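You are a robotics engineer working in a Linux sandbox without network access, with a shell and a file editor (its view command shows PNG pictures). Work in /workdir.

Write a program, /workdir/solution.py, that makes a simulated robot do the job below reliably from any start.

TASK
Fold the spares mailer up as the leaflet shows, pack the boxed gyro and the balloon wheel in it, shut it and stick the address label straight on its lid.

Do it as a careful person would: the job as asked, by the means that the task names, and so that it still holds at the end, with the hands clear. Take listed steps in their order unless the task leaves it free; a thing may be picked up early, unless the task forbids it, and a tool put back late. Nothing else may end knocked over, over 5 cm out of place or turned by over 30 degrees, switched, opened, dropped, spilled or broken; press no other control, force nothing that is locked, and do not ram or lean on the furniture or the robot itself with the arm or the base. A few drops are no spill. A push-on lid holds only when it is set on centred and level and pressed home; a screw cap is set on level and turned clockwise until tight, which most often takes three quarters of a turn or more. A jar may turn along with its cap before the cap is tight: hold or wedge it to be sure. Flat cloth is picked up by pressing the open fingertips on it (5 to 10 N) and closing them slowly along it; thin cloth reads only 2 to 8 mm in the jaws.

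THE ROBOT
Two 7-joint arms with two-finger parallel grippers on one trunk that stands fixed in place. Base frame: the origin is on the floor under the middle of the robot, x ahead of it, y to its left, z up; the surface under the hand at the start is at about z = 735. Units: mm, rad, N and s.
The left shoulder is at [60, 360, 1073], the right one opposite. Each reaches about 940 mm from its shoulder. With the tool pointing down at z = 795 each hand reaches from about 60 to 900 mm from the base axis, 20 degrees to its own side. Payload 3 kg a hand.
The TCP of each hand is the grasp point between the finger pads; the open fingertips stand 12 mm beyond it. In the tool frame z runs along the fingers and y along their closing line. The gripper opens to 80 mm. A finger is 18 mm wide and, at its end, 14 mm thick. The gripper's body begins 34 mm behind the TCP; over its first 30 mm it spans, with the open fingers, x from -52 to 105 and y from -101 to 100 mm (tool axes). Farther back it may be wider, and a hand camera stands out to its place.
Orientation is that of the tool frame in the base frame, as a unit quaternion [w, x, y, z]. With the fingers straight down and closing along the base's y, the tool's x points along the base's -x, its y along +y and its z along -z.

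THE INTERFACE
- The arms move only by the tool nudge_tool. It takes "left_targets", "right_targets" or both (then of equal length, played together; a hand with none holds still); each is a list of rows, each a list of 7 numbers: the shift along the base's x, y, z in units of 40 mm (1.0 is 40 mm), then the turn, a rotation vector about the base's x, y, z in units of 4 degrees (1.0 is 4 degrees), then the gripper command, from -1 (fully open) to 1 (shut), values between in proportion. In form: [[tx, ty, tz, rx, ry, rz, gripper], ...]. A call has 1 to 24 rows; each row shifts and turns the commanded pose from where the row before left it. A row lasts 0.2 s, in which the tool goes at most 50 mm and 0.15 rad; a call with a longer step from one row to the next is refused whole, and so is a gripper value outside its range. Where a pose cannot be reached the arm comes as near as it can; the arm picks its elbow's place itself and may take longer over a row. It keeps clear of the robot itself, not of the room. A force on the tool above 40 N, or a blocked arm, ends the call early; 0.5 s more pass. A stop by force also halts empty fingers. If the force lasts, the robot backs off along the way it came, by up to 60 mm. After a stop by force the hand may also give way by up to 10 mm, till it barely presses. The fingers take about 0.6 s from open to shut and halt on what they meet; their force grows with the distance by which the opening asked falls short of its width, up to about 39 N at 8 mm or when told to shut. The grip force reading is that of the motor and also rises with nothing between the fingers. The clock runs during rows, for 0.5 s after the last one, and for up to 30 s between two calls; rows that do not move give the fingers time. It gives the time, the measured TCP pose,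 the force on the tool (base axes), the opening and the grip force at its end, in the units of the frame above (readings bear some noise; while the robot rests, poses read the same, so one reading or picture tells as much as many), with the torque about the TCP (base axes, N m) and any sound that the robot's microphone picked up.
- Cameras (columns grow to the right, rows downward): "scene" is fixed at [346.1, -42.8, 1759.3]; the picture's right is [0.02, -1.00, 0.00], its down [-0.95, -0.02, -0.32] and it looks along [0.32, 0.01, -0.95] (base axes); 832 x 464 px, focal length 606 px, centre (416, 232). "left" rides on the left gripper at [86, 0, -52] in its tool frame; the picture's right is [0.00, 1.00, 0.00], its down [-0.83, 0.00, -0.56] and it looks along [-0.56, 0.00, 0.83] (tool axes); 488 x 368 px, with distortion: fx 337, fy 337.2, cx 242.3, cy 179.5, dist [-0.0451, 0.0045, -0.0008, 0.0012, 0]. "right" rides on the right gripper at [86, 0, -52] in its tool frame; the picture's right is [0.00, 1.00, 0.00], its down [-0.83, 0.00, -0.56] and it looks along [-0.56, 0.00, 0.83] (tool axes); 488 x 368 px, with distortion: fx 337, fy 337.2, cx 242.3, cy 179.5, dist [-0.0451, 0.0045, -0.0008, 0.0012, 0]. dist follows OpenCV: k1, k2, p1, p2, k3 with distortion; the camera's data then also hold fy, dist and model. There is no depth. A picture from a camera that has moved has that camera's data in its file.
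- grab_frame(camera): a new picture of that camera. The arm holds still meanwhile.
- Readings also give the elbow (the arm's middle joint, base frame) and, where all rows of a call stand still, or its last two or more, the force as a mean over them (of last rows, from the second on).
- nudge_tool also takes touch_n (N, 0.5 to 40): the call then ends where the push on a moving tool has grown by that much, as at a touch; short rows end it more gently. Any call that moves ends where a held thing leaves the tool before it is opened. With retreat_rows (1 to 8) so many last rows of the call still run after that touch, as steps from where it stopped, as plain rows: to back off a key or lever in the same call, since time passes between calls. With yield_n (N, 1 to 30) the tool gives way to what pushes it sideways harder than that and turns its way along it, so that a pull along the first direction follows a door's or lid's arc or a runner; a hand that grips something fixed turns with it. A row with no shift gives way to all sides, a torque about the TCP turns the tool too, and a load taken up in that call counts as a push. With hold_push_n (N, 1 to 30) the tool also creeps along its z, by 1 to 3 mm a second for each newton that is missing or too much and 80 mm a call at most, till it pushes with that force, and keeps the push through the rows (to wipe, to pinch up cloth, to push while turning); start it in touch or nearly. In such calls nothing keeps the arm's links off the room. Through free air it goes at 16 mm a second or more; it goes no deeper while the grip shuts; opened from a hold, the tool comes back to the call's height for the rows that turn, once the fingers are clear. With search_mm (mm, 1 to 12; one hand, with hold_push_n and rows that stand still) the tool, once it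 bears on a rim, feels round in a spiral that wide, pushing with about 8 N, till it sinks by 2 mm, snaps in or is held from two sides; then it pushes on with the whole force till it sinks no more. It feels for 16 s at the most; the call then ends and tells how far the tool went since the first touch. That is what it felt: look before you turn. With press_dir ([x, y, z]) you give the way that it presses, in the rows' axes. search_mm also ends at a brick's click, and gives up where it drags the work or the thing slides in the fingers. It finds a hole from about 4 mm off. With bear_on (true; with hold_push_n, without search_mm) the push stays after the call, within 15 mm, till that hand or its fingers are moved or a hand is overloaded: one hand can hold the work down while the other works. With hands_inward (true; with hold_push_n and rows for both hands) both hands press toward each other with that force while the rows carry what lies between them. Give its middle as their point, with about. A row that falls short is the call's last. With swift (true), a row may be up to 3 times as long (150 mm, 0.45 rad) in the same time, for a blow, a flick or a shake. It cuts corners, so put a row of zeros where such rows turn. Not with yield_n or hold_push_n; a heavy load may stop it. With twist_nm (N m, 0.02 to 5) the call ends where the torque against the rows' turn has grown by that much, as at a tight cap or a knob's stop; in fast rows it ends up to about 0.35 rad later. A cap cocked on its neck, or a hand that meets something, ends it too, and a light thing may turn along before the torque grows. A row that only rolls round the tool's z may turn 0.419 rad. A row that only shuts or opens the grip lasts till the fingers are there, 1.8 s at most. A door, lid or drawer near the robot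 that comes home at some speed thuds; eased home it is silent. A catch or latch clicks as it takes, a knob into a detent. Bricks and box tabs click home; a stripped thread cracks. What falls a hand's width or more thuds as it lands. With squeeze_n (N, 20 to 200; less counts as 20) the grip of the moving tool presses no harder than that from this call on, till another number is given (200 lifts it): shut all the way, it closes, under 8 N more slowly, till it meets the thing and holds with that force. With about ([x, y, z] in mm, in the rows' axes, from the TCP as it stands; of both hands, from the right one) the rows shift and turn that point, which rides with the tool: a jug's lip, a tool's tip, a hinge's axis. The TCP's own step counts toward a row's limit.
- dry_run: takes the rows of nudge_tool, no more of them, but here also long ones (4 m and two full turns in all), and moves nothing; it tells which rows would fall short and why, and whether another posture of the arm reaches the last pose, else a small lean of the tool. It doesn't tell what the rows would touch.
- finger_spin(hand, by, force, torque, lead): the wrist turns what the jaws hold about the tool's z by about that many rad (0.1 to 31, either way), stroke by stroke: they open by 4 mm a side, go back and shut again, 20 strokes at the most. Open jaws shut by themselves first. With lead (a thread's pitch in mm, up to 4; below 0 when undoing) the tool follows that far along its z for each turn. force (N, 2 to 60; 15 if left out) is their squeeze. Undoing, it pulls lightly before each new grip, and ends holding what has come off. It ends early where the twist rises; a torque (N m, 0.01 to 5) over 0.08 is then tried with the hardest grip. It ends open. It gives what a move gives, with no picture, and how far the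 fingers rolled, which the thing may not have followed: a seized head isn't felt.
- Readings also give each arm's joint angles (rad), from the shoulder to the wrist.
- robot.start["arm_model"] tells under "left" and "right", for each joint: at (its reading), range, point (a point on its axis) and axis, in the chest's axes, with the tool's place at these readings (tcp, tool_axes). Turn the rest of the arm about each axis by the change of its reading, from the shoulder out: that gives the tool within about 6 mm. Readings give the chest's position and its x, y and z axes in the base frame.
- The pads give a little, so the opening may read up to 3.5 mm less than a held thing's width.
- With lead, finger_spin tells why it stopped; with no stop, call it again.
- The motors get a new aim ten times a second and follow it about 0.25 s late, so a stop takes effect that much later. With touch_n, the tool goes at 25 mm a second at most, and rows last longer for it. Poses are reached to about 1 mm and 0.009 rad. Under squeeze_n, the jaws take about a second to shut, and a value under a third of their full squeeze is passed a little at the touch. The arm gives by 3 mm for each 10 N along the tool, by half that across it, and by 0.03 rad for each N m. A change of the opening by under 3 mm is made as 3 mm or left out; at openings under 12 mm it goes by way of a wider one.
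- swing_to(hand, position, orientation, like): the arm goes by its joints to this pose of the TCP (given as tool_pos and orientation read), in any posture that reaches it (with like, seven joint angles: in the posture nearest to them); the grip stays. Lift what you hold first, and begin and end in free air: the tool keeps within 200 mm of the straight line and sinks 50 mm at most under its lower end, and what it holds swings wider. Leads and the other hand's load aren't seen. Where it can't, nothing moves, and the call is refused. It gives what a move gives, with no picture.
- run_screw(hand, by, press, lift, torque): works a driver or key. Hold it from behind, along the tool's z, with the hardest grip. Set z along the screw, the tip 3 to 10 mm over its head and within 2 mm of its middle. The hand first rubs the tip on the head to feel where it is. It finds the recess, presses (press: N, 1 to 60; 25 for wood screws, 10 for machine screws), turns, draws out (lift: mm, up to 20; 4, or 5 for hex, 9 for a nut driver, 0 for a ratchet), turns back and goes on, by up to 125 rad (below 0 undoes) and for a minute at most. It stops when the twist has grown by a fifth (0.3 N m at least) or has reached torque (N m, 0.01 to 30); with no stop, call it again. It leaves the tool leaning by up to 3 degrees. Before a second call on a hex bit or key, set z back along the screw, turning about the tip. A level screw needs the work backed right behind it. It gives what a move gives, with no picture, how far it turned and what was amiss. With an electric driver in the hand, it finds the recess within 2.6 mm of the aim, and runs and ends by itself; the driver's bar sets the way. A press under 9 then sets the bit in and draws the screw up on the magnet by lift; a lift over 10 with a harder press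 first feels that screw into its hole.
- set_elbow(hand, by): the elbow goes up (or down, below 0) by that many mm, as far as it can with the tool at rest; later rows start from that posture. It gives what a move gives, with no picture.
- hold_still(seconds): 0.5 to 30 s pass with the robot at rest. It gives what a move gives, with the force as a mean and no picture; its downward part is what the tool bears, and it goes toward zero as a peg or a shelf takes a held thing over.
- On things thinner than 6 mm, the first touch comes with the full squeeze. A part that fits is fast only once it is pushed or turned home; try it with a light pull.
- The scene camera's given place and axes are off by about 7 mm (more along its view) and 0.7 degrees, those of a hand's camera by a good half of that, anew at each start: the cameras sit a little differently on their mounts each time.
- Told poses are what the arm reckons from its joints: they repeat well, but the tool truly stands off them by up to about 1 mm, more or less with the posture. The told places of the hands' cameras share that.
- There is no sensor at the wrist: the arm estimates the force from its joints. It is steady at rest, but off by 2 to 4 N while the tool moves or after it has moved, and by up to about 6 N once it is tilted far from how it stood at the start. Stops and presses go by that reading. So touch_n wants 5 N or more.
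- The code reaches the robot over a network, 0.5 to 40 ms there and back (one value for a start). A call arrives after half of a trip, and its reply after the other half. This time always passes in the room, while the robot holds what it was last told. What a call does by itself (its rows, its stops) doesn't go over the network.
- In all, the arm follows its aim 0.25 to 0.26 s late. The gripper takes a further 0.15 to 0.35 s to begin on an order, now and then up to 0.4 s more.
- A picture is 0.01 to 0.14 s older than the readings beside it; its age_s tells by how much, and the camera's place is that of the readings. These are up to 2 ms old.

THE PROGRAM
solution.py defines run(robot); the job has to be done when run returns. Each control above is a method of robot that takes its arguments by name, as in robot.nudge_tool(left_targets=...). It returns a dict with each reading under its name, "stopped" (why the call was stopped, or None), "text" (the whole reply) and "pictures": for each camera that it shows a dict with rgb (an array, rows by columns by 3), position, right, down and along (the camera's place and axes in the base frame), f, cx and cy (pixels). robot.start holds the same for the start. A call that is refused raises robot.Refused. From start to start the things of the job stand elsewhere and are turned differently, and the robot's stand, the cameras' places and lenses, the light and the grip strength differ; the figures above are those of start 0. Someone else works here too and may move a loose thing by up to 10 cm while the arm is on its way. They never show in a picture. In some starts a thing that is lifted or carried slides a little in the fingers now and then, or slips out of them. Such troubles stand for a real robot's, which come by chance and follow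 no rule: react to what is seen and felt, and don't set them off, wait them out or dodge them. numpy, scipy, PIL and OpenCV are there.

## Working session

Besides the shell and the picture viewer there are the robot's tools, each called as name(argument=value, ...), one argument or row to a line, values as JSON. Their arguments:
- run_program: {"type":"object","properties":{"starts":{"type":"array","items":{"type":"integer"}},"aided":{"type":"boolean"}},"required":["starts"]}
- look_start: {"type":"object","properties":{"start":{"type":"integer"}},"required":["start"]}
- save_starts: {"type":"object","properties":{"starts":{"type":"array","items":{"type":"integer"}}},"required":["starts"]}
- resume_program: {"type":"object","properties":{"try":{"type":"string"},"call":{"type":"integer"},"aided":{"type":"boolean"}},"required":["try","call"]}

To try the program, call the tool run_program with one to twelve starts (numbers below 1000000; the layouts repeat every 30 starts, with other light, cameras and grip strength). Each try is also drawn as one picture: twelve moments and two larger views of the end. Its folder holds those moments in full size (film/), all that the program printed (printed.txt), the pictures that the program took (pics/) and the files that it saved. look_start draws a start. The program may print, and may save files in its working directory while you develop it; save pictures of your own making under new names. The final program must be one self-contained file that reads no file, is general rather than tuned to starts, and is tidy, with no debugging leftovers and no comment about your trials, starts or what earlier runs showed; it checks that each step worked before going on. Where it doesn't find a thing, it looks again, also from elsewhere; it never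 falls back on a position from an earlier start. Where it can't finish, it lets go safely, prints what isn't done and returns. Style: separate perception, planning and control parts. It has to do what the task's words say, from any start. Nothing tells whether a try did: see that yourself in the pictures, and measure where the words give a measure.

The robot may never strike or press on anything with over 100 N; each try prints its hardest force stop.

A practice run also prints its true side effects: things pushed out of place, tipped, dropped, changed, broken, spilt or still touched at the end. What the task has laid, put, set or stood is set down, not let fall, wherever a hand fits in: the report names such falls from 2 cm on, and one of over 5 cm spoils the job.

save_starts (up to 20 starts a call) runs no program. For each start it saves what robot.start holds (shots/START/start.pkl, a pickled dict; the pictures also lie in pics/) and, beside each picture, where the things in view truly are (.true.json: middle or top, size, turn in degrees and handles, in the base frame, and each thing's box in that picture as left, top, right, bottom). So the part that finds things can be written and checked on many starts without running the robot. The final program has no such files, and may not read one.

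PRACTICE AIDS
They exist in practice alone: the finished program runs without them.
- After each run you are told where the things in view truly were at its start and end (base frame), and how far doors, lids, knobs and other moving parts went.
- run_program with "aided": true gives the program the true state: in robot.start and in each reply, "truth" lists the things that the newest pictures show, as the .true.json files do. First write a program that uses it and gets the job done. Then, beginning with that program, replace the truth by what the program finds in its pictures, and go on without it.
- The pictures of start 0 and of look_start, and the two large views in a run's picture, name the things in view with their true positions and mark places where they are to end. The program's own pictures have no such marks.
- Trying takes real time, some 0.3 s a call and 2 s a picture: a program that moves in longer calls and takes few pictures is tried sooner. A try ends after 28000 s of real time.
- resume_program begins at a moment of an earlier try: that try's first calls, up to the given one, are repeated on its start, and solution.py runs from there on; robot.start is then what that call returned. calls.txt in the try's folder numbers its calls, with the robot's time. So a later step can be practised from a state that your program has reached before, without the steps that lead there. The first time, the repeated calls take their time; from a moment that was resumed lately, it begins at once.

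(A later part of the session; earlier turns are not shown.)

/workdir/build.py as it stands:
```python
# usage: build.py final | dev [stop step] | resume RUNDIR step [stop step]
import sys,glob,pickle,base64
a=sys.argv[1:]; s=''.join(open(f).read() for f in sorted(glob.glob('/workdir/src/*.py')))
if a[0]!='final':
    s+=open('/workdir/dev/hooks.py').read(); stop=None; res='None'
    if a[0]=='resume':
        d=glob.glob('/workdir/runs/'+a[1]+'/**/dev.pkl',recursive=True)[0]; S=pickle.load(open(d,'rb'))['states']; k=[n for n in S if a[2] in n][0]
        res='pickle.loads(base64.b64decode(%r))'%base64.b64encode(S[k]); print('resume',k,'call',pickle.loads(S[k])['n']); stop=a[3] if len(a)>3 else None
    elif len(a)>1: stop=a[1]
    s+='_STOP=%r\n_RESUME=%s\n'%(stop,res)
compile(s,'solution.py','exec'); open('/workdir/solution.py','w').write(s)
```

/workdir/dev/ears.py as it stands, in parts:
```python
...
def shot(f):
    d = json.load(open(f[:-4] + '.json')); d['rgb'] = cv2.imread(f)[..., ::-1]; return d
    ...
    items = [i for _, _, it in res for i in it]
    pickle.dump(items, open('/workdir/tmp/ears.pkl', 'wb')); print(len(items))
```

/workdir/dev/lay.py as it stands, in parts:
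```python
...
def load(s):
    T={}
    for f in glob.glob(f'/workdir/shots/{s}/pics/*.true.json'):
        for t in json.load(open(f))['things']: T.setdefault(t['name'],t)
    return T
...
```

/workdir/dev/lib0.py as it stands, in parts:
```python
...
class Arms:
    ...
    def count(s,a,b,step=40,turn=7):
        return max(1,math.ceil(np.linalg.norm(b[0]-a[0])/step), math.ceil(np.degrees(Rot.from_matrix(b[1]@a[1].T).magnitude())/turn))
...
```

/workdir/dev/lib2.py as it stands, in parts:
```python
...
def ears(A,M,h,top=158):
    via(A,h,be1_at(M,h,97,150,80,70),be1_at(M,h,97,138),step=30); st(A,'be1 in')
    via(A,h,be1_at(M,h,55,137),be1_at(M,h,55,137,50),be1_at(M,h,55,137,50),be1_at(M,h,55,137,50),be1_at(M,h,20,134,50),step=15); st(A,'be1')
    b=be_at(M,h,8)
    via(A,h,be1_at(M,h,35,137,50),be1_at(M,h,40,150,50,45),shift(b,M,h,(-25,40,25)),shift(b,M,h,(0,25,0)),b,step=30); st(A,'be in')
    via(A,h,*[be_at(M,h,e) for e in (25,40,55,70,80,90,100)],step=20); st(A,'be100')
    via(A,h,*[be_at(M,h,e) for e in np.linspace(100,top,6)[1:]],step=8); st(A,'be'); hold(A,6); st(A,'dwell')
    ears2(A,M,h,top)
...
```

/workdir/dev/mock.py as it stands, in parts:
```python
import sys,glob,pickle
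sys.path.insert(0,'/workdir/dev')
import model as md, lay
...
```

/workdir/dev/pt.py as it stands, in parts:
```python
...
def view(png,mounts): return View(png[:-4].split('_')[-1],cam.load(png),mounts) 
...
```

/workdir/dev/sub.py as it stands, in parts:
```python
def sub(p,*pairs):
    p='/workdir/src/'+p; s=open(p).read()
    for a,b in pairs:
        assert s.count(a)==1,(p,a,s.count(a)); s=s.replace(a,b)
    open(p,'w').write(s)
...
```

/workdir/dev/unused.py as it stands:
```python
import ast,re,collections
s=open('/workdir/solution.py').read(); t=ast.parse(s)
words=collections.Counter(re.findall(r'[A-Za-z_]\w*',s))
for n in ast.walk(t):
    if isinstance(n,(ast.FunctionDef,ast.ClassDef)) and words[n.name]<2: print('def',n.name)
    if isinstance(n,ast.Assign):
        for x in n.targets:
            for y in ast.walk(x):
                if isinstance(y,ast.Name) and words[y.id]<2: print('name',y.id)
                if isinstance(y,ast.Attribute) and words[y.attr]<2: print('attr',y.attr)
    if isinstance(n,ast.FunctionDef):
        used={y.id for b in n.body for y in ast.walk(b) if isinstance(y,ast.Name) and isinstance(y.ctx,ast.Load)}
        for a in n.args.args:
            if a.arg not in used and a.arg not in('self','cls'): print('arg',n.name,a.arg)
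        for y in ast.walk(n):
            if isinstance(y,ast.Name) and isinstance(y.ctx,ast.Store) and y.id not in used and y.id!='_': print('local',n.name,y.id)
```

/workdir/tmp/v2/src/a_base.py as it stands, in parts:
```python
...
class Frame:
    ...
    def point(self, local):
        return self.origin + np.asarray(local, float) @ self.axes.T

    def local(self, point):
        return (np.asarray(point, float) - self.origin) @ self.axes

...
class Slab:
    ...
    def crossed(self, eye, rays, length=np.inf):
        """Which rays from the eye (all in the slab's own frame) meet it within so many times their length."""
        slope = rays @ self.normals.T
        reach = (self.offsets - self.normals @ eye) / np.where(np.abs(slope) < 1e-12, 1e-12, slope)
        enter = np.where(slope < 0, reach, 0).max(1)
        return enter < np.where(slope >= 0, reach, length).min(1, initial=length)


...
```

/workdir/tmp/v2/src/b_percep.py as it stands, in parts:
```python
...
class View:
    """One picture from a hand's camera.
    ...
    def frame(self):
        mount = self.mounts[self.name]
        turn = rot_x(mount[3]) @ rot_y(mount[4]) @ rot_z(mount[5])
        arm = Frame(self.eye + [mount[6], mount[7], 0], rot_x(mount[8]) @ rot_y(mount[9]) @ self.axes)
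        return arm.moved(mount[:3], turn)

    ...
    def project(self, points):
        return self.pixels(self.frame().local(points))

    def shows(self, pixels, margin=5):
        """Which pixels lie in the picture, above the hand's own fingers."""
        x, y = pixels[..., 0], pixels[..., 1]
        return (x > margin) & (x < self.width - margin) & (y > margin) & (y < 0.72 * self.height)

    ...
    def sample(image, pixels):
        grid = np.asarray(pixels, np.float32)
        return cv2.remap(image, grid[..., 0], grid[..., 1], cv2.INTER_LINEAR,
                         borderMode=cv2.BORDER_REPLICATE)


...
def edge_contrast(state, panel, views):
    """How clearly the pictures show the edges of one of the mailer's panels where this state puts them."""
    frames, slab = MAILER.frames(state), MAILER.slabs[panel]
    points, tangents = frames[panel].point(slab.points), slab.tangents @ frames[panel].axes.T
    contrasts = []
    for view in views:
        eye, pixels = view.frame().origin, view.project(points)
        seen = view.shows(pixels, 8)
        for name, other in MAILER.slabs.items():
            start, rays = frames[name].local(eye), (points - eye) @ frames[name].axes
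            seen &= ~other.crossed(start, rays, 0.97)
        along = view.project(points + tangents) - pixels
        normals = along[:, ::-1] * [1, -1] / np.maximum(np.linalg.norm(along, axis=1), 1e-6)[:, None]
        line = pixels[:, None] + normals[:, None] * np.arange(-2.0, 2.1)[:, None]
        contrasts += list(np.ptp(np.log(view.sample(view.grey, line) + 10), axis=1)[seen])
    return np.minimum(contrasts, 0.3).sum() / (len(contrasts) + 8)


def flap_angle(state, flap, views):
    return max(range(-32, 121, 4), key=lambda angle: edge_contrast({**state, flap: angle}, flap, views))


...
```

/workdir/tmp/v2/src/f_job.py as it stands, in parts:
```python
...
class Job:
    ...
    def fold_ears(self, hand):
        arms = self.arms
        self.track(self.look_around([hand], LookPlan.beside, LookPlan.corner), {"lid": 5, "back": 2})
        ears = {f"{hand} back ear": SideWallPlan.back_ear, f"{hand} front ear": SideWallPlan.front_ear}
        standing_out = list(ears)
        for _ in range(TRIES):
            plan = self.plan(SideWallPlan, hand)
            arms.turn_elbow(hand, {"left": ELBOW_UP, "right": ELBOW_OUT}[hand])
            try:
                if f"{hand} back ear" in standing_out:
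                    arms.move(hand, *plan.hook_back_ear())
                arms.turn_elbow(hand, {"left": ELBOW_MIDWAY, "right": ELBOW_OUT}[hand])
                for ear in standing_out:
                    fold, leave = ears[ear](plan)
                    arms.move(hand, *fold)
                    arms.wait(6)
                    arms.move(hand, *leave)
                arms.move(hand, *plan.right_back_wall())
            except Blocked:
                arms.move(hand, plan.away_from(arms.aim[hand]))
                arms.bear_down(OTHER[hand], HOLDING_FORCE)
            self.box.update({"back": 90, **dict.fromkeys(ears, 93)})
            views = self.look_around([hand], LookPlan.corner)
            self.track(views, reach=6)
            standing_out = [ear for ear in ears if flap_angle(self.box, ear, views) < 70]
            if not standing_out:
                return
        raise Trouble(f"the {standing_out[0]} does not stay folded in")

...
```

```bash
cd /workdir && cat > dev/ears2.py <<'EOF'
import sys, pickle, numpy as np, cv2
sys.path.insert(0,'/workdir/dev')
from ears import *
items = pickle.load(open('/workdir/tmp/ears.pkl','rb'))
A = np.arange(-32,121,4)
rows=[]
for it in items:
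    v=[S.View(it['hand'], shot(it['file']), it['mounts'])]
    for e in ('front','back'):
        ear=f"{it['hand']} {e} ear"
        c=np.array([S.edge_contrast({**it['state'],ear:a},ear,v) for a in A])
        rows.append((it['run'][-12:],it['hand'],it['kind'],e,c))
pickle.dump(rows,open('/workdir/tmp/ears_c.pkl','wb'))
for hand in ('right','left'):
  for e in ('front','back'):
    for kind in ('before','after'):
        R=[r for r in rows if r[1:4]==(hand,kind,e)]
        m=np.array([r[4][A>=70].max()-r[4][A<70].max() for r in R])
        o=np.argsort(m if kind=='after' else -m)[:4]
        print(hand,e,kind,len(R),'margin pct',np.round(np.percentile(m,[0,10,50,90,100]),3),[(R[i][0],round(m[i],3),A[R[i][4].argmax()]) for i in o])
for r in rows:
    if '090_start113' in r[0] and r[3]=='front': print(r[2],dict(zip(A.tolist(),np.round(r[4],2).tolist())))
EOF
time python3 dev/ears2.py
```

```text
right front before 54 margin pct [-0.12  -0.112 -0.093 -0.078 -0.069] [('/080_start58', np.float32(-0.069), np.int64(0)), ('082_start104', np.float32(-0.073), np.int64(0)), ('090_start121', np.float32(-0.075), np.int64(0)), ('/079_start26', np.float32(-0.075), np.int64(0))]
right front after 54 margin pct [-0.009  0.017  0.055  0.068  0.091] [('090_start113', np.float32(-0.009), np.int64(-4)), ('s/079_start5', np.float32(0.008), np.int64(88)), ('/078_start15', np.float32(0.011), np.int64(92)), ('082_start109', np.float32(0.014), np.int64(88))]
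right back before 54 margin pct [-0.135 -0.121 -0.108 -0.093 -0.082] [('082_start107', np.float32(-0.082), np.int64(-28)), ('/079_start25', np.float32(-0.088), np.int64(-28)), ('090_start112', np.float32(-0.089), np.int64(-28)), ('082_start108', np.float32(-0.091), np.int64(-32))]
right back after 54 margin pct [0.029 0.042 0.054 0.068 0.082] [('/078_start15', np.float32(0.029), np.int64(88)), ('/078_start24', np.float32(0.034), np.int64(88)), ('082_start103', np.float32(0.036), np.int64(88)), ('090_start120', np.float32(0.039), np.int64(92))]
left front before 53 margin pct [-0.127 -0.12  -0.112 -0.1   -0.091] [('082_start109', np.float32(-0.091), np.int64(0)), ('s/079_start5', np.float32(-0.098), np.int64(0)), ('082_start107', np.float32(-0.098), np.int64(0)), ('090_start114', np.float32(-0.098), np.int64(0))]
left front after 53 margin pct [0.043 0.051 0.062 0.074 0.086] [('090_start112', np.float32(0.043), np.int64(84)), ('/079_start13', np.float32(0.044), np.int64(92)), ('/080_start32', np.float32(0.045), np.int64(88)), ('s/079_start7', np.float32(0.048), np.int64(80))]
left back before 53 margin pct [-0.107 -0.103 -0.093 -0.081 -0.069] [('090_start118', np.float32(-0.069), np.int64(-28)), ('082_start102', np.float32(-0.075), np.int64(-28)), ('/078_start23', np.float32(-0.076), np.int64(-24)), ('/078_start18', np.float32(-0.08), np.int64(-24))]
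left back after 53 margin pct [0.059 0.071 0.08  0.09  0.095] [('090_start112', np.float32(0.059), np.int64(92)), ('/079_start13', np.float32(0.064), np.int64(92)), ('082_start108', np.float32(0.066), np.int64(92)), ('090_start121', np.float32(0.067), np.int64(92))]
before {-32: 0.10000000149011612, -28: 0.12999999523162842, -24: 0.10000000149011612, -20: 0.07999999821186066, -16: 0.09000000357627869, -12: 0.09000000357627869, -8: 0.11999999731779099, -4: 0.1599999964237213, 0: 0.20000000298023224, 4: 0.14000000059604645, 8: 0.11999999731779099, 12: 0.09000000357627869, 16: 0.09000000357627869, 20: 0.07999999821186066, 24: 0.07000000029802322, 28: 0.07000000029802322, 32: 0.07999999821186066, 36: 0.07999999821186066, 40: 0.07999999821186066, 44: 0.07999999821186066, 48: 0.07000000029802322, 52: 0.07000000029802322, 56: 0.07000000029802322, 60: 0.07000000029802322, 64: 0.05999999865889549, 68: 0.05999999865889549, 72: 0.05999999865889549, 76: 0.05999999865889549, 80: 0.07000000029802322, 84: 0.07999999821186066, 88: 0.07999999821186066, 92: 0.07999999821186066, 96: 0.07999999821186066, 100: 0.07000000029802322, 104: 0.07000000029802322, 108: 0.05999999865889549, 112: 0.05999999865889549, 116: 0.05000000074505806, 120: 0.05000000074505806}
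after {-32: 0.12999999523162842, -28: 0.15000000596046448, -24: 0.11999999731779099, -20: 0.09000000357627869, -16: 0.10999999940395355, -12: 0.12999999523162842, -8: 0.1599999964237213, -4: 0.1599999964237213, 0: 0.12999999523162842, 4: 0.09000000357627869, 8: 0.09000000357627869, 12: 0.09000000357627869, 16: 0.07999999821186066, 20: 0.07999999821186066, 24: 0.07999999821186066, 28: 0.07999999821186066, 32: 0.10999999940395355, 36: 0.10000000149011612, 40: 0.10000000149011612, 44: 0.10000000149011612, 48: 0.10000000149011612, 52: 0.10000000149011612, 56: 0.10999999940395355, 60: 0.10999999940395355, 64: 0.10999999940395355, 68: 0.11999999731779099, 72: 0.11999999731779099, 76: 0.12999999523162842, 80: 0.14000000059604645, 84: 0.15000000596046448, 88: 0.15000000596046448, 92: 0.15000000596046448, 96: 0.12999999523162842, 100: 0.10999999940395355, 104: 0.10999999940395355, 108: 0.10000000149011612, 112: 0.10000000149011612, 116: 0.10000000149011612, 120: 0.10000000149011612}
real	0m11.979s
user	0m12.074s
sys	0m0.076s
```

```bash
cd /workdir && cat > dev/ears3.py <<'EOF'
import sys, pickle, numpy as np, cv2
sys.path.insert(0,'/workdir/dev')
from ears import *
from scipy.spatial import cKDTree
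MAILER=S.MAILER
items = pickle.load(open('/workdir/tmp/ears.pkl','rb'))
A = np.arange(-32,121,4)
def contrast(state, panel, view):
    frames, slab = MAILER.frames(state), MAILER.slabs[panel]
    points, tangents = frames[panel].point(slab.points), slab.tangents @ frames[panel].axes.T
    eye, pixels = view.frame().origin, view.project(points)
    seen = view.shows(pixels, 8)
    for name, other in MAILER.slabs.items():
        start, rays = frames[name].local(eye), (points - eye) @ frames[name].axes
        seen &= ~other.crossed(start, rays, 0.97)
    along = view.project(points + tangents) - pixels
    normals = along[:, ::-1] * [1, -1] / np.maximum(np.linalg.norm(along, axis=1), 1e-6)[:, None]
    line = pixels[:, None] + normals[:, None] * np.arange(-2.0, 2.1)[:, None]
    c = np.minimum(np.ptp(np.log(view.sample(view.grey, line) + 10), axis=1),0.3)
    others = view.project(np.vstack([frames[name].point(o.points) for name, o in MAILER.slabs.items() if name != panel]))
    d = cKDTree(others).query(pixels)[0]
    return [c[m].sum()/(m.sum()+k) for m,k in ((seen,8),(seen&(d>4),8),(seen&(d>5),8),(seen&(d>6),8),(seen&(d>5),16))]
def work(it):
    v=S.View(it['hand'], shot(it['file']), it['mounts'])
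    out=[]
    for e in ('front','back'):
        ear=f"{it['hand']} {e} ear"
        out.append((it['run'][-12:],it['hand'],it['kind'],e,np.array([contrast({**it['state'],ear:a},ear,v) for a in A])))
    return out
rows=[r for it in items for r in work(it)]
pickle.dump(rows,open('/workdir/tmp/ears_c.pkl','wb'))
for k in range(5):
 print('variant',k)
 for hand in ('right','left'):
  for e in ('front','back'):
    s=''
    for kind in ('before','after'):
        R=[r for r in rows if r[1:4]==(hand,kind,e)]
        m=np.array([r[4][A>=70,k].max()-r[4][A<70,k].max() for r in R])
        s+=f" {kind} {np.round(np.percentile(m,[0,10,50,90,100]),3)}"
    print(' ',hand,e,s)
EOF
time python3 dev/ears3.py
```

```text
variant 0
  right front  before [-0.12  -0.112 -0.093 -0.078 -0.069] after [-0.009  0.017  0.055  0.068  0.091]
  right back  before [-0.135 -0.121 -0.108 -0.093 -0.082] after [0.029 0.042 0.054 0.068 0.082]
  left front  before [-0.127 -0.12  -0.112 -0.1   -0.091] after [0.043 0.051 0.062 0.074 0.086]
  left back  before [-0.107 -0.103 -0.093 -0.081 -0.069] after [0.059 0.071 0.08  0.09  0.095]
variant 1
  right front  before [-0.15  -0.139 -0.118 -0.103 -0.097] after [-0.021  0.026  0.052  0.081  0.097]
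  right back  before [-0.188 -0.176 -0.16  -0.143 -0.132] after [0.113 0.134 0.15  0.163 0.176]
  left front  before [-0.167 -0.163 -0.15  -0.135 -0.128] after [0.099 0.11  0.127 0.143 0.171]
  left back  before [-0.148 -0.143 -0.128 -0.115 -0.1  ] after [0.103 0.113 0.132 0.152 0.16 ]
variant 2
  right front  before [-0.148 -0.138 -0.121 -0.104 -0.098] after [-0.007  0.034  0.059  0.081  0.093]
  right back  before [-0.191 -0.181 -0.164 -0.149 -0.139] after [0.113 0.14  0.158 0.176 0.187]
  left front  before [-0.165 -0.163 -0.151 -0.133 -0.115] after [0.099 0.113 0.132 0.149 0.175]
  left back  before [-0.157 -0.151 -0.136 -0.125 -0.112] after [0.101 0.116 0.134 0.151 0.16 ]
variant 3
  right front  before [-0.155 -0.141 -0.124 -0.108 -0.1  ] after [-0.     0.034  0.059  0.089  0.095]
  right back  before [-0.195 -0.186 -0.17  -0.154 -0.144] after [0.101 0.136 0.155 0.174 0.183]
  left front  before [-0.163 -0.16  -0.147 -0.126 -0.114] after [0.108 0.119 0.135 0.154 0.178]
  left back  before [-0.168 -0.159 -0.146 -0.134 -0.12 ] after [0.087 0.107 0.127 0.141 0.16 ]
variant 4
  right front  before [-0.116 -0.106 -0.09  -0.077 -0.072] after [-0.012  0.027  0.051  0.067  0.081]
  right back  before [-0.169 -0.159 -0.145 -0.13  -0.12 ] after [0.1   0.117 0.13  0.144 0.151]
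  left front  before [-0.129 -0.126 -0.116 -0.103 -0.085] after [0.077 0.095 0.115 0.129 0.155]
  left back  before [-0.138 -0.134 -0.121 -0.108 -0.095] after [0.086 0.096 0.113 0.129 0.137]
real	0m21.666s
user	0m21.775s
sys	0m0.072s
```

```bash
cd /workdir && cat > dev/ears4.py <<'EOF'
import pickle,numpy as np
rows=pickle.load(open('/workdir/tmp/ears_c.pkl','rb'))
A = np.arange(-32,121,4)
for k in (0,2,3):
 print('variant',k)
 for hand in ('right','left'):
  for e in ('front','back'):
    s=''
    for kind in ('before','after'):
        R=[r for r in rows if r[1:4]==(hand,kind,e)]
        m=np.array([r[4][A>=70,k].max()/r[4][A<70,k].max() for r in R])
        a=np.array([r[4][A>=78,k].max() for r in R])
        s+=f" {kind} ratio {np.round(np.percentile(m,[0,50,100]),2)} abs {np.round(np.percentile(a,[0,50,100]),3)}"
    print(' ',hand,e,s)
for r in rows:
    if '090_start113' in r[0] and r[3]=='front': print(r[2],dict(zip(A.tolist(),np.round(r[4][:,2]*100).astype(int).tolist())))
EOF
python3 dev/ears4.py
```

```text
variant 0
  right front  before ratio [0.42 0.5  0.57] abs [0.074 0.091 0.109] after ratio [0.95 1.36 1.72] abs [0.152 0.201 0.22 ]
  right back  before ratio [0.37 0.44 0.52] abs [0.074 0.084 0.098] after ratio [1.19 1.37 1.55] abs [0.178 0.207 0.229]
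  left front  before ratio [0.44 0.48 0.52] abs [0.094 0.103 0.117] after ratio [1.25 1.38 1.6 ] abs [0.206 0.221 0.241]
  left back  before ratio [0.41 0.47 0.58] abs [0.074 0.083 0.096] after ratio [1.45 1.66 1.92] abs [0.182 0.2   0.223]
variant 2
  right front  before ratio [0.27 0.34 0.41] abs [0.054 0.061 0.068] after ratio [0.95 1.5  2.02] abs [0.131 0.174 0.2  ]
  right back  before ratio [0.22 0.26 0.33] abs [0.051 0.058 0.073] after ratio [2.19 3.75 5.13] abs [0.201 0.218 0.238]
  left front  before ratio [0.23 0.28 0.35] abs [0.049 0.059 0.064] after ratio [2.12 3.   4.6 ] abs [0.173 0.201 0.224]
  left back  before ratio [0.25 0.29 0.36] abs [0.05  0.057 0.066] after ratio [1.98 2.69 3.8 ] abs [0.192 0.212 0.224]
variant 3
  right front  before ratio [0.23 0.3  0.38] abs [0.045 0.053 0.06 ] after ratio [1.   1.53 1.97] abs [0.137 0.178 0.205]
  right back  before ratio [0.19 0.24 0.29] abs [0.045 0.054 0.063] after ratio [2.07 3.65 5.13] abs [0.189 0.215 0.233]
  left front  before ratio [0.21 0.26 0.32] abs [0.043 0.051 0.056] after ratio [2.3  3.22 5.26] abs [0.179 0.197 0.22 ]
  left back  before ratio [0.2  0.25 0.31] abs [0.041 0.05  0.058] after ratio [1.84 2.6  3.8 ] abs [0.183 0.201 0.217]
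before {-32: 10, -28: 13, -24: 9, -20: 4, -16: 5, -12: 5, -8: 5, -4: 12, 0: 19, 4: 11, 8: 8, 12: 6, 16: 7, 20: 6, 24: 5, 28: 5, 32: 5, 36: 5, 40: 4, 44: 4, 48: 3, 52: 2, 56: 2, 60: 2, 64: 3, 68: 2, 72: 2, 76: 2, 80: 2, 84: 2, 88: 3, 92: 5, 96: 6, 100: 6, 104: 4, 108: 4, 112: 3, 116: 3, 120: 3}
after {-32: 10, -28: 14, -24: 8, -20: 3, -16: 3, -12: 4, -8: 4, -4: 2, 0: 3, 4: 2, 8: 2, 12: 2, 16: 2, 20: 2, 24: 2, 28: 2, 32: 3, 36: 3, 40: 3, 44: 3, 48: 3, 52: 3, 56: 3, 60: 3, 64: 3, 68: 3, 72: 3, 76: 4, 80: 6, 84: 9, 88: 13, 92: 11, 96: 7, 100: 5, 104: 4, 108: 3, 112: 3, 116: 3, 120: 3}
```

```bash
cd /workdir && cat > dev/ed_ear.py <<'EOF'
from sub import *
sub('/workdir/src/b_percep.py',
('''    """How clearly the pictures show the edges of one of the mailer's panels where this state puts them."""
    frames, slab = MAILER.frames(state), MAILER.slabs[panel]
    points, tangents = frames[panel].point(slab.points), slab.tangents @ frames[panel].axes.T
    contrasts = []
    for view in views:
        eye, pixels = view.frame().origin, view.project(points)
        seen = view.shows(pixels, 8)
''','''    """How clearly the pictures show the edges of one of the mailer's panels where this state puts them.

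    Places where other panels have edges of their own don't count.
    """
    frames, slab = MAILER.frames(state), MAILER.slabs[panel]
    points, tangents = frames[panel].point(slab.points), slab.tangents @ frames[panel].axes.T
    others = np.vstack([frames[name].point(other.points) for name, other in MAILER.slabs.items() if name != panel])
    contrasts = []
    for view in views:
        eye, pixels = view.frame().origin, view.project(points)
        seen = view.shows(pixels, 8) & (np.linalg.norm(pixels[:, None] - view.project(others), axis=2).min(1) > 5)
'''),
('''def flap_angle(state, flap, views):
    return max(range(-32, 121, 4), key=lambda angle: edge_contrast({**state, flap: angle}, flap, views))
''','''def folded_in(state, flap, views):
    """Whether a flap shows near a right angle, and not far more clearly at a smaller one."""
    def best(angles):
        return max(edge_contrast({**state, flap: angle}, flap, views) for angle in angles)
    return best(range(72, 121, 4)) > 0.65 * best(range(-32, 69, 4))
'''))
sub('/workdir/src/f_job.py',
("if flap_angle(self.box, ear, views) < 70]","if not folded_in(self.box, ear, views)]"))
EOF
cd dev && python3 ed_ear.py; cd ..; grep -n flap_angle -r src dev/hooks.py; cat dev/hooks.py | head -120; grep -v "^  *[0-9]* " runs/079_start5/log.txt | cut -c1-220 | head -70
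```

```text
src/b_percep.py:208:def flap_angle(state, flap, views):
src/f_job.py:257:            standing_out = [ear for ear in ears if flap_angle(self.box, ear, views) < 70]
dev/hooks.py:55:_fa=flap_angle
dev/hooks.py:56:def flap_angle(state,flap,views):


# ---- dev hooks (practice only)
import pickle,base64,sys,traceback,time
np.set_printoptions(precision=1,suppress=True,linewidth=200)
_SH={'front wall':'F','back wall':'B','lid':'lid','left front ear':'LFe','right front ear':'RFe','left back ear':'LBe','right back ear':'RBe','left outer wall':'Lo','left wall top':'Lt','left inner wall':'Li','right outer wall':'Ro','right wall top':'Rt','right inner wall':'Ri','left lid wing':'Lw','right lid wing':'Rw','tuck flap':'T'}
_D=dict(n=0,T={},log=[],pics=[],fits=[],states={},ang={},calls=[])
_KN=('clock','chest position','chest axes','')
def _log(*a): _D['log'].append(' '.join(str(x) for x in a))
def _where():
    f=sys._getframe(2); out=[]
    while f:
        if isinstance(f.f_locals.get('self'),Job) and f.f_code.co_name!='<lambda>' and f.f_code.co_name[0] not in '<_': out.append('%s:%d'%(f.f_code.co_name,f.f_lineno-f.f_code.co_firstlineno))
        f=f.f_back
    return out[-1] if out else '-'
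def _truth(r):
    for t in r.get('truth',[]): _D['T'][t['name']]=t
    return {t['name']:t for t in r.get('truth',[])}
def _start(r): return r.start if 'arm_model' in r.start else {**_RESUME['start'],**r.start}
class _Robot:
    def __init__(s,r): s.r=r; s.L={h:Linkage(_start(r),h) for h in HANDS}; s.start=_start(r); s.Refused=r.Refused; _truth(r.start)
    def __getattr__(s,n):
        def f(**k):
            r=getattr(s.r,n)(**k); _D['n']+=1; T=_truth(r)
            if n=='grab_frame': r['pictures'][k['camera']]['n']=_D['n']; return r
            if 'clock' not in r: return r
            m=T.get('spares mailer'); ang={_SH.get(x[14:],x[14:]):t['now'] for x,t in sorted(T.items()) if 'now' in t}
            ch=' '.join('%s=%.0f'%(a,v) for a,v in ang.items() if abs(v-_D['ang'].get(a,0))>1.5)
            for a,v in ang.items():
                if abs(v-_D['ang'].get(a,0))>1.5: _D['ang'][a]=v
            it=' '.join('%s%s'%(x[-5:],[int(c) for c in T[x]['centre']]+[int(T[x]['yaw']+90),T[x]['tilt']]) for x in ('boxed gyro','balloon wheel','address label') if x in T and _D.get(x)!=(T[x]['centre'],T[x]['yaw']) and not _D.update({x:(T[x]['centre'],T[x]['yaw'])}))
            hs=[h for h in HANDS if h+'_targets' in k or k.get('hand')==h]
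            _log('%d t%.0f %s %s'%(_D['n'],r['clock'],_where(),''.join(h[0] for h in hs) or 'w'),('%d,%d,%d y%g t%g'%(*m['centre'],m['yaw']+90,m['tilt'])) if m else '-',ch,it,'|',
                 ' '.join('%s%s w%.0f'%(h[0],str(np.round(r[h+'_wrist_force']).astype(int).tolist()).replace(' ',''),r[h+'_gripper_width'])+(' s%.0f'%s.L[h].forward(r[h+'_joint angles'])[1] if h in hs else '')+(' q6=%.2f'%r[h+'_joint angles'][5] if r[h+'_joint angles'][5]<0.35 else '') for h in HANDS),' '.join(l for l in r.get('text','').split('\n') if l.split(':')[0] not in _KN and not l.startswith(('left','right','stop','tru')))[:120],('STOP '+r['stopped'][:110]) if r['stopped'] else '')
            _D['last']=r; _D['calls'].append(dict(n=_D['n'],name=n,args=k,where=_where(),stopped=r['stopped'],**{x:r[x] for x in r if x.startswith(('left_','right_'))}))
            return r
        return f
_vi=View.__init__
def _vinit(s,name,shot,mounts): _vi(s,name,shot,mounts); s.n=shot.get('n',0)
View.__init__=_vinit
_fi=Fit.__init__
def _finit(s,shape,guess,spread,views,reach=12.0,cameras=()):
    _fi(s,shape,guess,spread,views,reach,cameras)
    t=_D['T'].get({'mailer':'spares mailer'}.get(getattr(shape,'name',''),getattr(shape,'name','')))
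    err=np.array([s.state['x']-t['centre'][0],s.state['y']-t['centre'][1],(s.state['yaw']-t['yaw'])%180-90]) if t and 'x' in s.state else None
    if not any(f.name=="<listcomp>" or "refits" in (f.line or "") for f in traceback.extract_stack()[-3:-1]): _log('   FIT',getattr(shape,'name',''),[v.n for v in views],'err',err,'sup %.2f n%d'%(s.support(),len(s.names)),' '.join('%s=%.1f'%(k,s.state[k]) for k in spread))
    _D['fits'].append(dict(n=_D['n'],shape=getattr(shape,'name',''),guess=dict(guess),spread=dict(spread),views=[(v.n,v.name) for v in views],reach=reach,state=dict(s.state),mounts={k:v.copy() for k,v in views[0].mounts.items()},truth=dict(_D['T'])))
Fit.__init__=_finit
_find=find
def find(shape,views,area,z=0.0):
    st,sc=search(shape,views,area,z); r=_find(shape,views,area,z); t=_D['T'].get(shape.name)
    _log('   FIND',shape.name,[v.n for v in views],'score %.2f'%sc,'none' if r is None else '')
    if r is None and z==CARD and t and all(lo<c<hi for (lo,hi),c in zip(area,t['centre'])): _log('   MISSED IN BOX')
    return r
_fa=flap_angle
def flap_angle(state,flap,views):
    r=_fa(state,flap,views); _log('   FLAP',flap,r); return r
def _tab(hand):
    T=_D['T']; g=lambda n:([t['now'] for k,t in T.items() if k.endswith(hand+' '+n)]+[0])[0]
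    o,t,i=g('outer wall'),g('wall top'),g('inner wall')
    v=98+58.5*cos(o)+7*cos(o+t)+60*cos(o+t+i); z=58.5*sin(o)+7*sin(o+t)+60*sin(o+t+i)
    return 'o%.1f t%.1f i%.1f tab v%.2f z%.2f'%(o,t,i,v,z)
_wt=Arms.wait
def _wait(s,t):
    _wt(s,t); f=sys._getframe(1)
    if f.f_code.co_name=='press':
        h=f.f_locals['hand']; plan=f.f_back.f_locals['plan']; pose=s.reached(h); q=_D['last']
        _,v,z=plan.frame.local(pose.position+pose.axes@(0,0,-PALM))
        _log('   PALM',h,_tab(h),'palm v%.1f z%.1f'%(abs(v),z),'w%.1f ff%.1f fz%.0f'%(pose.opening,q[h+'_finger_force'],q[h+'_wrist_force'][2]),'clicks',s.clicks)
Arms.wait=_wait
_gf=Job.guide_flap_in
def _guide(job,plan):
    if _SHOVE and not _D.get('shoved'):
        _D['shoved']=1; _log('   SHOVE'); plan=LidPlan(plan.frame.moved((-_SHOVE,0,0)),'right')
    return _gf(job,plan)
Job.guide_flap_in=_guide
_SHOVE=0
_steps=Job.steps
def _devsteps(job):
    out=[]; names=[n for n,_ in _steps(job)]
    first=names.index(_RESUME['step']) if _RESUME else 0
    if _RESUME:
        job.__dict__.update({k:(Frame(*v) if k=='station' and v else v) for k,v in _RESUME['job'].items()}); job.arms.aim={h:Pose(*p) for h,p in _RESUME['aim'].items()}
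        _D['n']=_RESUME['n']; job.arms.reading=dict(job.arms.reading)
    for name,step in _steps(job)[first:]:
        def go(name=name,step=step):
            if name==_STOP: raise Trouble('dev stop')
            _log('==',name,'after call',_D['n'])
            _D['states'][name]=pickle.dumps(dict(step=name,n=_D['n'],start={k:job.arms.robot.start[k] for k in ('arm_model','chest position','chest axes')},aim={h:tuple(p) for h,p in job.arms.aim.items()},job={k:((v.origin,v.axes) if k=='station' and v else v) for k,v in job.__dict__.items() if k!='arms'}))
            step()
        out.append((name,go))
    return out
Job.steps=_devsteps
_run=run
def run(robot):
    try: _run(_Robot(robot))
    except Exception: _log(traceback.format_exc()); print(traceback.format_exc()[-400:])
    r=_D.get('last')
    if r: _log('END',_D['ang'],[(r[h+'_elbow'],r[h+'_joint angles']) for h in HANDS])
    open('log.txt','w').write('\n'.join(_D['log'])+'\n'); pickle.dump(dict(fits=_D['fits'],states=_D['states'],calls=_D['calls']),open('dev.pkl','wb'))
== finding the things after call 0
1 t2 survey:4 lr 569,26,748 y0 t0   gyro[691, 300, 755, 144, 0] wheel[541, 395, 755, -87, 0] label[653, -319, 822, 0, 0] | l[-2,0,2] w80 s1 r[1,1,0] w80 s0  
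2 t3 survey:4 w 569,26,748 y0 t0   | l[-3,0,2] w80 r[1,1,0] w80  
5 t6 survey:12 lr 569,26,748 y0 t0   | l[-1,-2,2] w80 s4 r[-1,0,-1] w80 s4  
6 t7 survey:12 w 569,26,748 y0 t0   | l[-1,-2,1] w80 r[-1,0,-1] w80  
9 t9 survey:12 lr 569,26,748 y0 t0   | l[-3,0,2] w80 s1 r[0,1,0] w80 s1  
10 t10 survey:12 w 569,26,748 y0 t0   | l[-3,-1,2] w80 r[0,1,1] w80  
13 t12 survey:12 lr 569,26,748 y0 t0   | l[-3,0,1] w80 s2 r[1,0,0] w80 s2  
14 t13 survey:12 w 569,26,748 y0 t0   | l[-2,0,0] w80 r[1,0,0] w80  
== placing the blank after call 16
17 t19 place_blank:10 lr 569,26,748 y0 t0   | l[-2,-1,2] w0 s-0 r[0,1,-1] w0 s-2  
18 t20 place_blank:10 w 569,26,748 y0 t0   | l[-1,0,1] w0 r[0,1,-1] w0  
19 t21 place_blank:10 w 569,26,748 y0 t0   | l[-1,0,1] w0 r[0,1,-1] w0  
22 t23 place_blank:10 lr 569,26,748 y0 t0   | l[-2,0,1] w0 s-1 r[0,0,1] w0 s-3  
23 t25 place_blank:10 lr 568,26,748 y0 t0   | l[0,2,2] w0 s0 r[1,1,0] w0 s-3  
24 t27 place_blank:10 lr 533,26,748 y0 t0   | l[-1,0,0] w0 s-0 r[0,0,-1] w0 s-4  
25 t28 place_blank:10 lr 533,26,748 y0 t0   | l[-2,-1,0] w0 s-0 r[0,0,0] w0 s-3  
26 t32 place_blank:11 lr 533,26,748 y0 t0   | l[-3,-2,0] w80 s1 r[0,0,-1] w80 s1  
27 t33 place_blank:11 w 533,26,748 y0 t0   | l[-3,-2,1] w80 r[0,0,-1] w80  
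== raising the back wall after call 29
30 t35 raise_back_wall:2 r 533,26,748 y0 t0   | l[-2,0,0] w80 r[0,0,0] w80 s-1  
31 t39 raise_back_wall:2 r 533,26,748 y0 t0   | l[-2,-2,1] w80 r[0,1,0] w80 s37  
32 t40 raise_back_wall:3 r 533,26,748 y0 t0   | l[-1,-1,0] w80 r[0,0,-1] w80 s58  
33 t45 raise_back_wall:5 lr 533,26,748 y0 t0   | l[1,0,2] w0 s34 r[0,1,1] w0 s41  
34 t46 raise_back_wall:6 r 533,26,748 y0 t0   | l[-1,2,2] w0 r[0,0,0] w0 s57  
35 t48 raise_back_wall:7 l 534,26,749 y0 t0   | l[-7,3,16] w0 s34 r[0,1,0] w0  
36 t49 raise_back_wall:8 l 534,26,749 y0 t0   | l[-9,4,20] w0 s34 r[0,1,0] w0  
37 t53 raise_back_wall:9 r 539,24,768 y1 t17 B=14 F=4 lid=3  | l[-4,1,20] w0 r[-4,-1,-2] w0 s53  
38 t55 raise_back_wall:9 r 582,22,803 y3 t75 B=74 lid=1  | l[-1,1,19] w0 r[-3,-2,0] w0 s64  
39 t56 raise_back_wall:9 r 604,23,805 y3 t98 B=98  | l[0,0,20] w0 r[-1,1,-2] w0 s68  
40 t61 raise_back_wall:10 w 604,23,805 y3 t98   | l[0,0,19] w0 r[-1,0,-2] w0  
41 t63 raise_back_wall:11 r 562,20,793 y3 t52 B=52 F=1  | l[0,-1,18] w0 r[-1,0,-1] w0 s56  
42 t65 raise_back_wall:12 lr 561,24,793 y3 t51   | l[-2,-1,1] w80 s22 r[0,0,-1] w0 s62  
43 t68 raise_back_wall:13 r 536,23,748 y2 t0 B=48  | l[-2,-1,2] w80 r[0,0,0] w0 s61  
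44 t71 raise_back_wall:13 r 536,23,748 y2 t0   | l[-2,-1,2] w80 r[0,1,1] w79 s64  
45 t72 raise_back_wall:15 w 536,23,748 y2 t0   | l[-2,0,2] w80 r[0,1,0] w79  
== creasing the back wall after call 47
48 t75 crease_back_wall:6 lr 536,23,748 y2 t0   | l[-1,-2,0] w80 s26 r[-2,1,0] w79 s58  
49 t77 crease_back_wall:7 r 536,23,748 y2 t0   | l[-2,-2,1] w80 r[-1,-1,17] w79 s58  
50 t78 crease_back_wall:8 r 536,23,748 y2 t0   | l[-2,-2,1] w80 r[-1,-2,22] w79 s58  
51 t81 crease_back_wall:10 l 536,23,749 y2 t0 B=91 LBe=2  | l[2,-1,1] w80 s31 r[-1,-2,22] w79  
52 t83 crease_back_wall:10 l 536,23,748 y2 t0 B=130 LBe=0 lid=-12  | l[5,5,7] w79 s28 r[-1,-3,23] w79  
53 t85 crease_back_wall:10 l 536,23,748 y2 t0 B=144 LBe=-18 lid=-29  | l[6,10,23] w79 s29 r[-1,-2,22] w79 the right wrist leant on something, up to 5 N 
54 t86 crease_back_wall:13 l 536,23,748 y2 t0 B=148 LBe=-29 lid=-36  | l[3,9,26] w79 s29 r[-1,-2,22] w79  
55 t88 crease_back_wall:14 w 536,23,748 y2 t0 B=150 LBe=-40 lid=-39  | l[1,9,24] w79 r[-1,-3,22] w79  
56 t89 crease_back_wall:13 l 536,23,748 y2 t0 B=154 LBe=-55 lid=-47  | l[1,10,25] w79 s29 r[-1,-3,22] w79  
57 t91 crease_back_wall:14 w 536,23,748 y2 t0 LBe=-58 lid=-48  | l[0,10,24] w79 r[-1,-3,22] w79  
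58 t100 crease_back_wall:15 w 536,23,748 y2 t0   | l[0,9,24] w79 r[-2,-3,22] w79  
59 t102 crease_back_wall:16 l 536,23,748 y2 t0 B=103 LBe=-26 lid=-24  | l[0,0,2] w80 s31 r[-2,-4,23] w79  
60 t104 crease_back_wall:16 l 536,23,748 y2 t0 B=90 RBe=-34  | l[-2,0,-1] w80 s30 r[-2,-3,23] w79  
61 t108 crease_back_wall:16 l 536,23,748 y2 t0   | l[-2,-2,0] w80 s3 r[-1,-2,22] w79  
62 t110 crease_back_wall:17 r 534,22,748 y2 t0   | l[-3,0,1] w80 r[1,1,0] w79 s64  
63 t111 crease_back_wall:19 w 534,22,748 y2 t0   | l[-1,-1,0] w80 r[1,1,0] w79  
== raising the front wall after call 65
66 t117 raise_front_wall:6 lr 534,22,748 y2 t0   | l[-3,1,1] w80 s14 r[0,1,-1] w44 s58  
67 t118 raise_front_wall:7 l 534,22,748 y2 t0   | l[-8,4,18] w80 s13 r[0,0,-1] w44  
68 t120 raise_front_wall:8 l 534,22,748 y2 t0   | l[-11,6,27] w80 s13 r[0,0,-1] w44  
69 t121 raise_front_wall:11 r 535,22,748 y2 t0   | l[-11,6,28] w80 r[-1,0,-1] w44 s58  
70 t124 raise_front_wall:11 r 539,21,748 y4 t0 F=64  | l[-5,3,27] w80 r[-3,-1,0] w45 s67  
71 t126 raise_front_wall:11 r 539,21,748 y4 t0 F=79  | l[-4,2,27] w80 r[-4,-1,0] w17 s67  
72 t127 raise_front_wall:12 l 539,21,748 y4 t0   | l[-2,0,17] w80 s13 r[-4,-1,0] w17  
73 t128 raise_front_wall:13 r 538,21,748 y3 t0 F=90  | l[-2,-1,16] w80 r[0,2,0] w3 s67  
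74 t131 raise_front_wall:14 l 538,20,749 y3 t0 B=88  | l[-1,0,0] w80 s6 r[0,1,0] w3  
75 t132 raise_front_wall:17 r 534,22,749 y0 t0   | l[-1,0,1] w80 r[0,0,1] w3 s66  
76 t132 raise_front_wall:17 r 534,22,749 y0 t0   | l[-1,0,0] w80 r[0,1,5] w3 s66  
77 t134 raise_front_wall:17 r 534,23,748 y0 t0   | l[-1,-1,0] w80 r[-2,-4,15] w3 s67  
== taking it in the left hand after call 77
78 t136 hold_for_right_side:1 l 535,23,748 y0 t0   | l[-4,0,2] w40 s19 r[-2,-4,15] w3  
79 t138 hold_for_right_side:1 l 534,23,748 y0 t0   | l[-3,1,2] w2 s19 r[-2,-4,15] w3  
80 t139 hold_for_right_side:1 r 534,23,749 y0 t0   | l[-4,0,2] w2 r[0,0,-1] w40 s67  Traceback (most recent call last):
  File "/workdir/dev/ed_ear.py", line 2, in <module>
    sub('/workdir/src/b_percep.py',
    ~~~^^^^^^^^^^^^^^^^^^^^^^^^^^^^
    ('''    """How clearly the pictures show the edges of one of the mailer's panels where this state puts them."""
    ^^^^^^^^^^^^^^^^^^^^^^^^^^^^^^^^^^^^^^^^^^^^^^^^^^^^^^^^^^^^^^^^^^^^^^^^^^^^^^^^^^^^^^^^^^^^^^^^^^^^^^^^^^^^^^^
    ...<24 lines>...
        return best(range(72, 121, 4)) > 0.65 * best(range(-32, 69, 4))
        ^^^^^^^^^^^^^^^^^^^^^^^^^^^^^^^^^^^^^^^^^^^^^^^^^^^^^^^^^^^^^^^
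    '''))
    ^^^^^
  File "/workdir/dev/sub.py", line 2, in sub
    p='/workdir/src/'+p; s=open(p).read()
                           ~~~~^^^
FileNotFoundError: [Errno 2] No such file or directory: '/workdir/src//workdir/src/b_percep.py'
```

```bash
cd /workdir && sed -i "s#/workdir/src/##" dev/ed_ear.py && (cd dev && python3 ed_ear.py) && python3 - <<'EOF'
p='/workdir/dev/hooks.py'
s=open(p).read()
s=s.replace("""_fa=flap_angle
def flap_angle(state,flap,views):""","""_fa=folded_in
def folded_in(state,flap,views):""")
open(p,'w').write(s)
EOF
python3 build.py final && python3 dev/unused.py; awk 'length>120' solution.py | wc -l
cat > dev/ears5.py <<'EOF'
import sys,pickle,time
sys.path.insert(0,'/workdir/dev'); sys.path.insert(0,'/workdir')
from ears import shot
import solution as N
bad=0;t=time.time()
items=pickle.load(open('/workdir/tmp/ears.pkl','rb'))
for it in items:
    v=[N.View(it['hand'], shot(it['file']), it['mounts'])]
    for e in ('front','back'):
        if N.folded_in(it['state'],f"{it['hand']} {e} ear",v)!=(it['kind']=='after'): bad+=1; print(it['file'],e)
print(bad,len(items)*2,(time.time()-t)/len(items))
EOF
python3 dev/ears5.py
# margins of the other picture checks in the dev logs
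cat > dev/margins.py <<'EOF'
import glob,re,collections,numpy as np
D=collections.defaultdict(list)
for f in sorted(sum([glob.glob(f'/workdir/runs/{p}_*/log.txt') for p in ('078','079','080','083')],[])):
    step=''
    for l in open(f):
        if l.startswith('=='): step=l[3:].split(' after')[0]
        m=re.match(r'\s+FIT (.*?) \[.*sup ([\d.]+) n(\d+) (.*)',l)
        if m: D[(step,'FIT',m[1],' '.join(re.findall(r'([a-z ]+)=',m[4])))].append((float(m[2]),f.split('/')[-2]))
        m=re.match(r'\s+FIND (.*?) \[.*score ([-\d.]+) ?(none)?',l)
        if m: D[(step,'FIND',m[1],m[3] or '')].append((float(m[2]),f.split('/')[-2]))
for k,v in D.items():
    v.sort(); print(k,len(v),[x[0] for x in v[:4]],'med',v[len(v)//2][0],'max',v[-1][0],v[0][1])
EOF
python3 dev/margins.py
```

```text
def run
0
0 428 0.4485970289907723
('finding the things', 'FIND', 'board', '') 30 [0.43, 0.44, 0.44, 0.47] med 0.5 max 0.53 079_start7
('packing the gyro', 'FIND', 'boxed gyro', '') 88 [0.6, 0.6, 0.61, 0.61] med 0.73 max 0.83 079_start6
('packing the wheel', 'FIND', 'balloon wheel', '') 89 [0.5, 0.78, 0.8, 0.81] med 0.88 max 0.95 083_start135
('peeling the label', 'FIND', 'address label', '') 69 [0.29, 0.32, 0.34, 0.39] med 0.81 max 0.95 078_start18
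('peeling the label', 'FIND', 'address label', 'none') 22 [0.01, 0.01, 0.02, 0.02] med 0.04 max 0.09 078_start16
('packing the wheel', 'FIND', 'balloon wheel', 'none') 10 [0.32, 0.32, 0.33, 0.34] med 0.35 max 0.42 078_start24
('packing the gyro', 'FIND', 'boxed gyro', 'none') 3 [0.25, 0.75, 0.76] med 0.75 max 0.76 078_start24
('finding the things', 'FIT', 'mailer', 'x  y  yaw') 22 [0.71, 0.71, 0.73, 0.74] med 0.75 max 0.8 079_start0
('finding the things', 'FIT', 'board', 'x  y  yaw') 22 [0.51, 0.53, 0.55, 0.61] med 0.67 max 0.71 079_start7
('placing the blank', 'FIT', 'mailer', 'x  y') 22 [0.41, 0.42, 0.45, 0.46] med 0.56 max 0.78 079_start25
('placing the blank', 'FIT', 'mailer', 'x  y  yaw') 22 [0.75, 0.75, 0.76, 0.76] med 0.78 max 0.83 079_start26
('raising the back wall', 'FIT', 'mailer', 'x  y  yaw  back  lid') 22 [0.55, 0.59, 0.59, 0.6] med 0.63 max 0.71 080_start38
('creasing the back wall', 'FIT', 'mailer', 'x  y  yaw  back  lid  left back ear  right back ear') 22 [0.54, 0.54, 0.55, 0.56] med 0.6 max 0.65 079_start27
('folding the right ears', 'FIT', 'mailer', 'x  y  yaw  lid  back') 22 [0.81, 0.82, 0.83, 0.83] med 0.85 max 0.9 079_start27
('folding the right ears', 'FIT', 'mailer', 'x  y  yaw') 22 [0.91, 0.91, 0.92, 0.92] med 0.96 max 0.98 079_start11
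('locking the right wall', 'FIT', 'mailer', 'x  y  yaw  right outer') 22 [0.97, 0.97, 0.97, 0.99] med 1.0 max 1.0 079_start27
('locking the right wall', 'FIT', 'mailer', 'x  y  yaw') 22 [0.97, 0.97, 0.99, 0.99] med 1.0 max 1.0 079_start12
('folding the left ears', 'FIT', 'mailer', 'x  y  yaw  lid  back') 22 [0.84, 0.85, 0.85, 0.85] med 0.87 max 0.9 079_start11
('folding the left ears', 'FIT', 'mailer', 'x  y  yaw') 22 [0.97, 0.97, 0.97, 0.97] med 0.98 max 1.0 079_start0
('locking the left wall', 'FIT', 'mailer', 'x  y  yaw  left outer') 22 [0.95, 0.97, 0.98, 0.99] med 1.0 max 1.0 079_start13
('locking the left wall', 'FIT', 'mailer', 'x  y  yaw') 22 [0.96, 0.97, 0.97, 0.97] med 1.0 max 1.0 079_start0
('letting go of the tray', 'FIT', 'mailer', 'x  y  yaw  lid') 22 [0.01, 0.59, 0.62, 0.64] med 0.68 max 0.76 083_start135
('packing the gyro', 'FIT', 'boxed gyro', 'x  y  yaw') 67 [0.44, 0.46, 0.47, 0.47] med 0.75 max 1.0 079_start27
('packing the wheel', 'FIT', 'balloon wheel', 'x  y  yaw') 68 [0.74, 0.79, 0.86, 0.88] med 1.0 max 1.0 080_start44
('creasing the wings', 'FIT', 'mailer', 'x  y  yaw  lid') 22 [0.47, 0.49, 0.51, 0.52] med 0.61 max 0.74 079_start29
('shutting the lid', 'FIT', 'mailer', 'x  y  yaw  lid') 28 [0.25, 0.26, 0.27, 0.28] med 0.93 max 0.98 080_start44
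('shutting the lid', 'FIT', 'mailer', 'x  y  yaw') 18 [0.58, 0.58, 0.58, 0.6] med 0.64 max 0.7 079_start29
('peeling the label', 'FIT', 'address label', 'x  y  yaw') 45 [0.51, 0.57, 0.58, 0.61] med 1.0 max 1.0 079_start0
('sticking the label on', 'FIT', 'address label', 'along  across  turn  droop') 15 [0.97, 0.98, 0.98, 0.98] med 0.98 max 1.0 079_start25
('sticking the label on', 'FIT', 'address label', 'x  y  yaw') 30 [0.88, 0.88, 0.88, 0.88] med 0.88 max 0.88 079_start0
('sticking the label on', 'FIT', 'mailer', 'x  y  yaw') 15 [0.6, 0.63, 0.63, 0.65] med 0.68 max 0.72 079_start29
```

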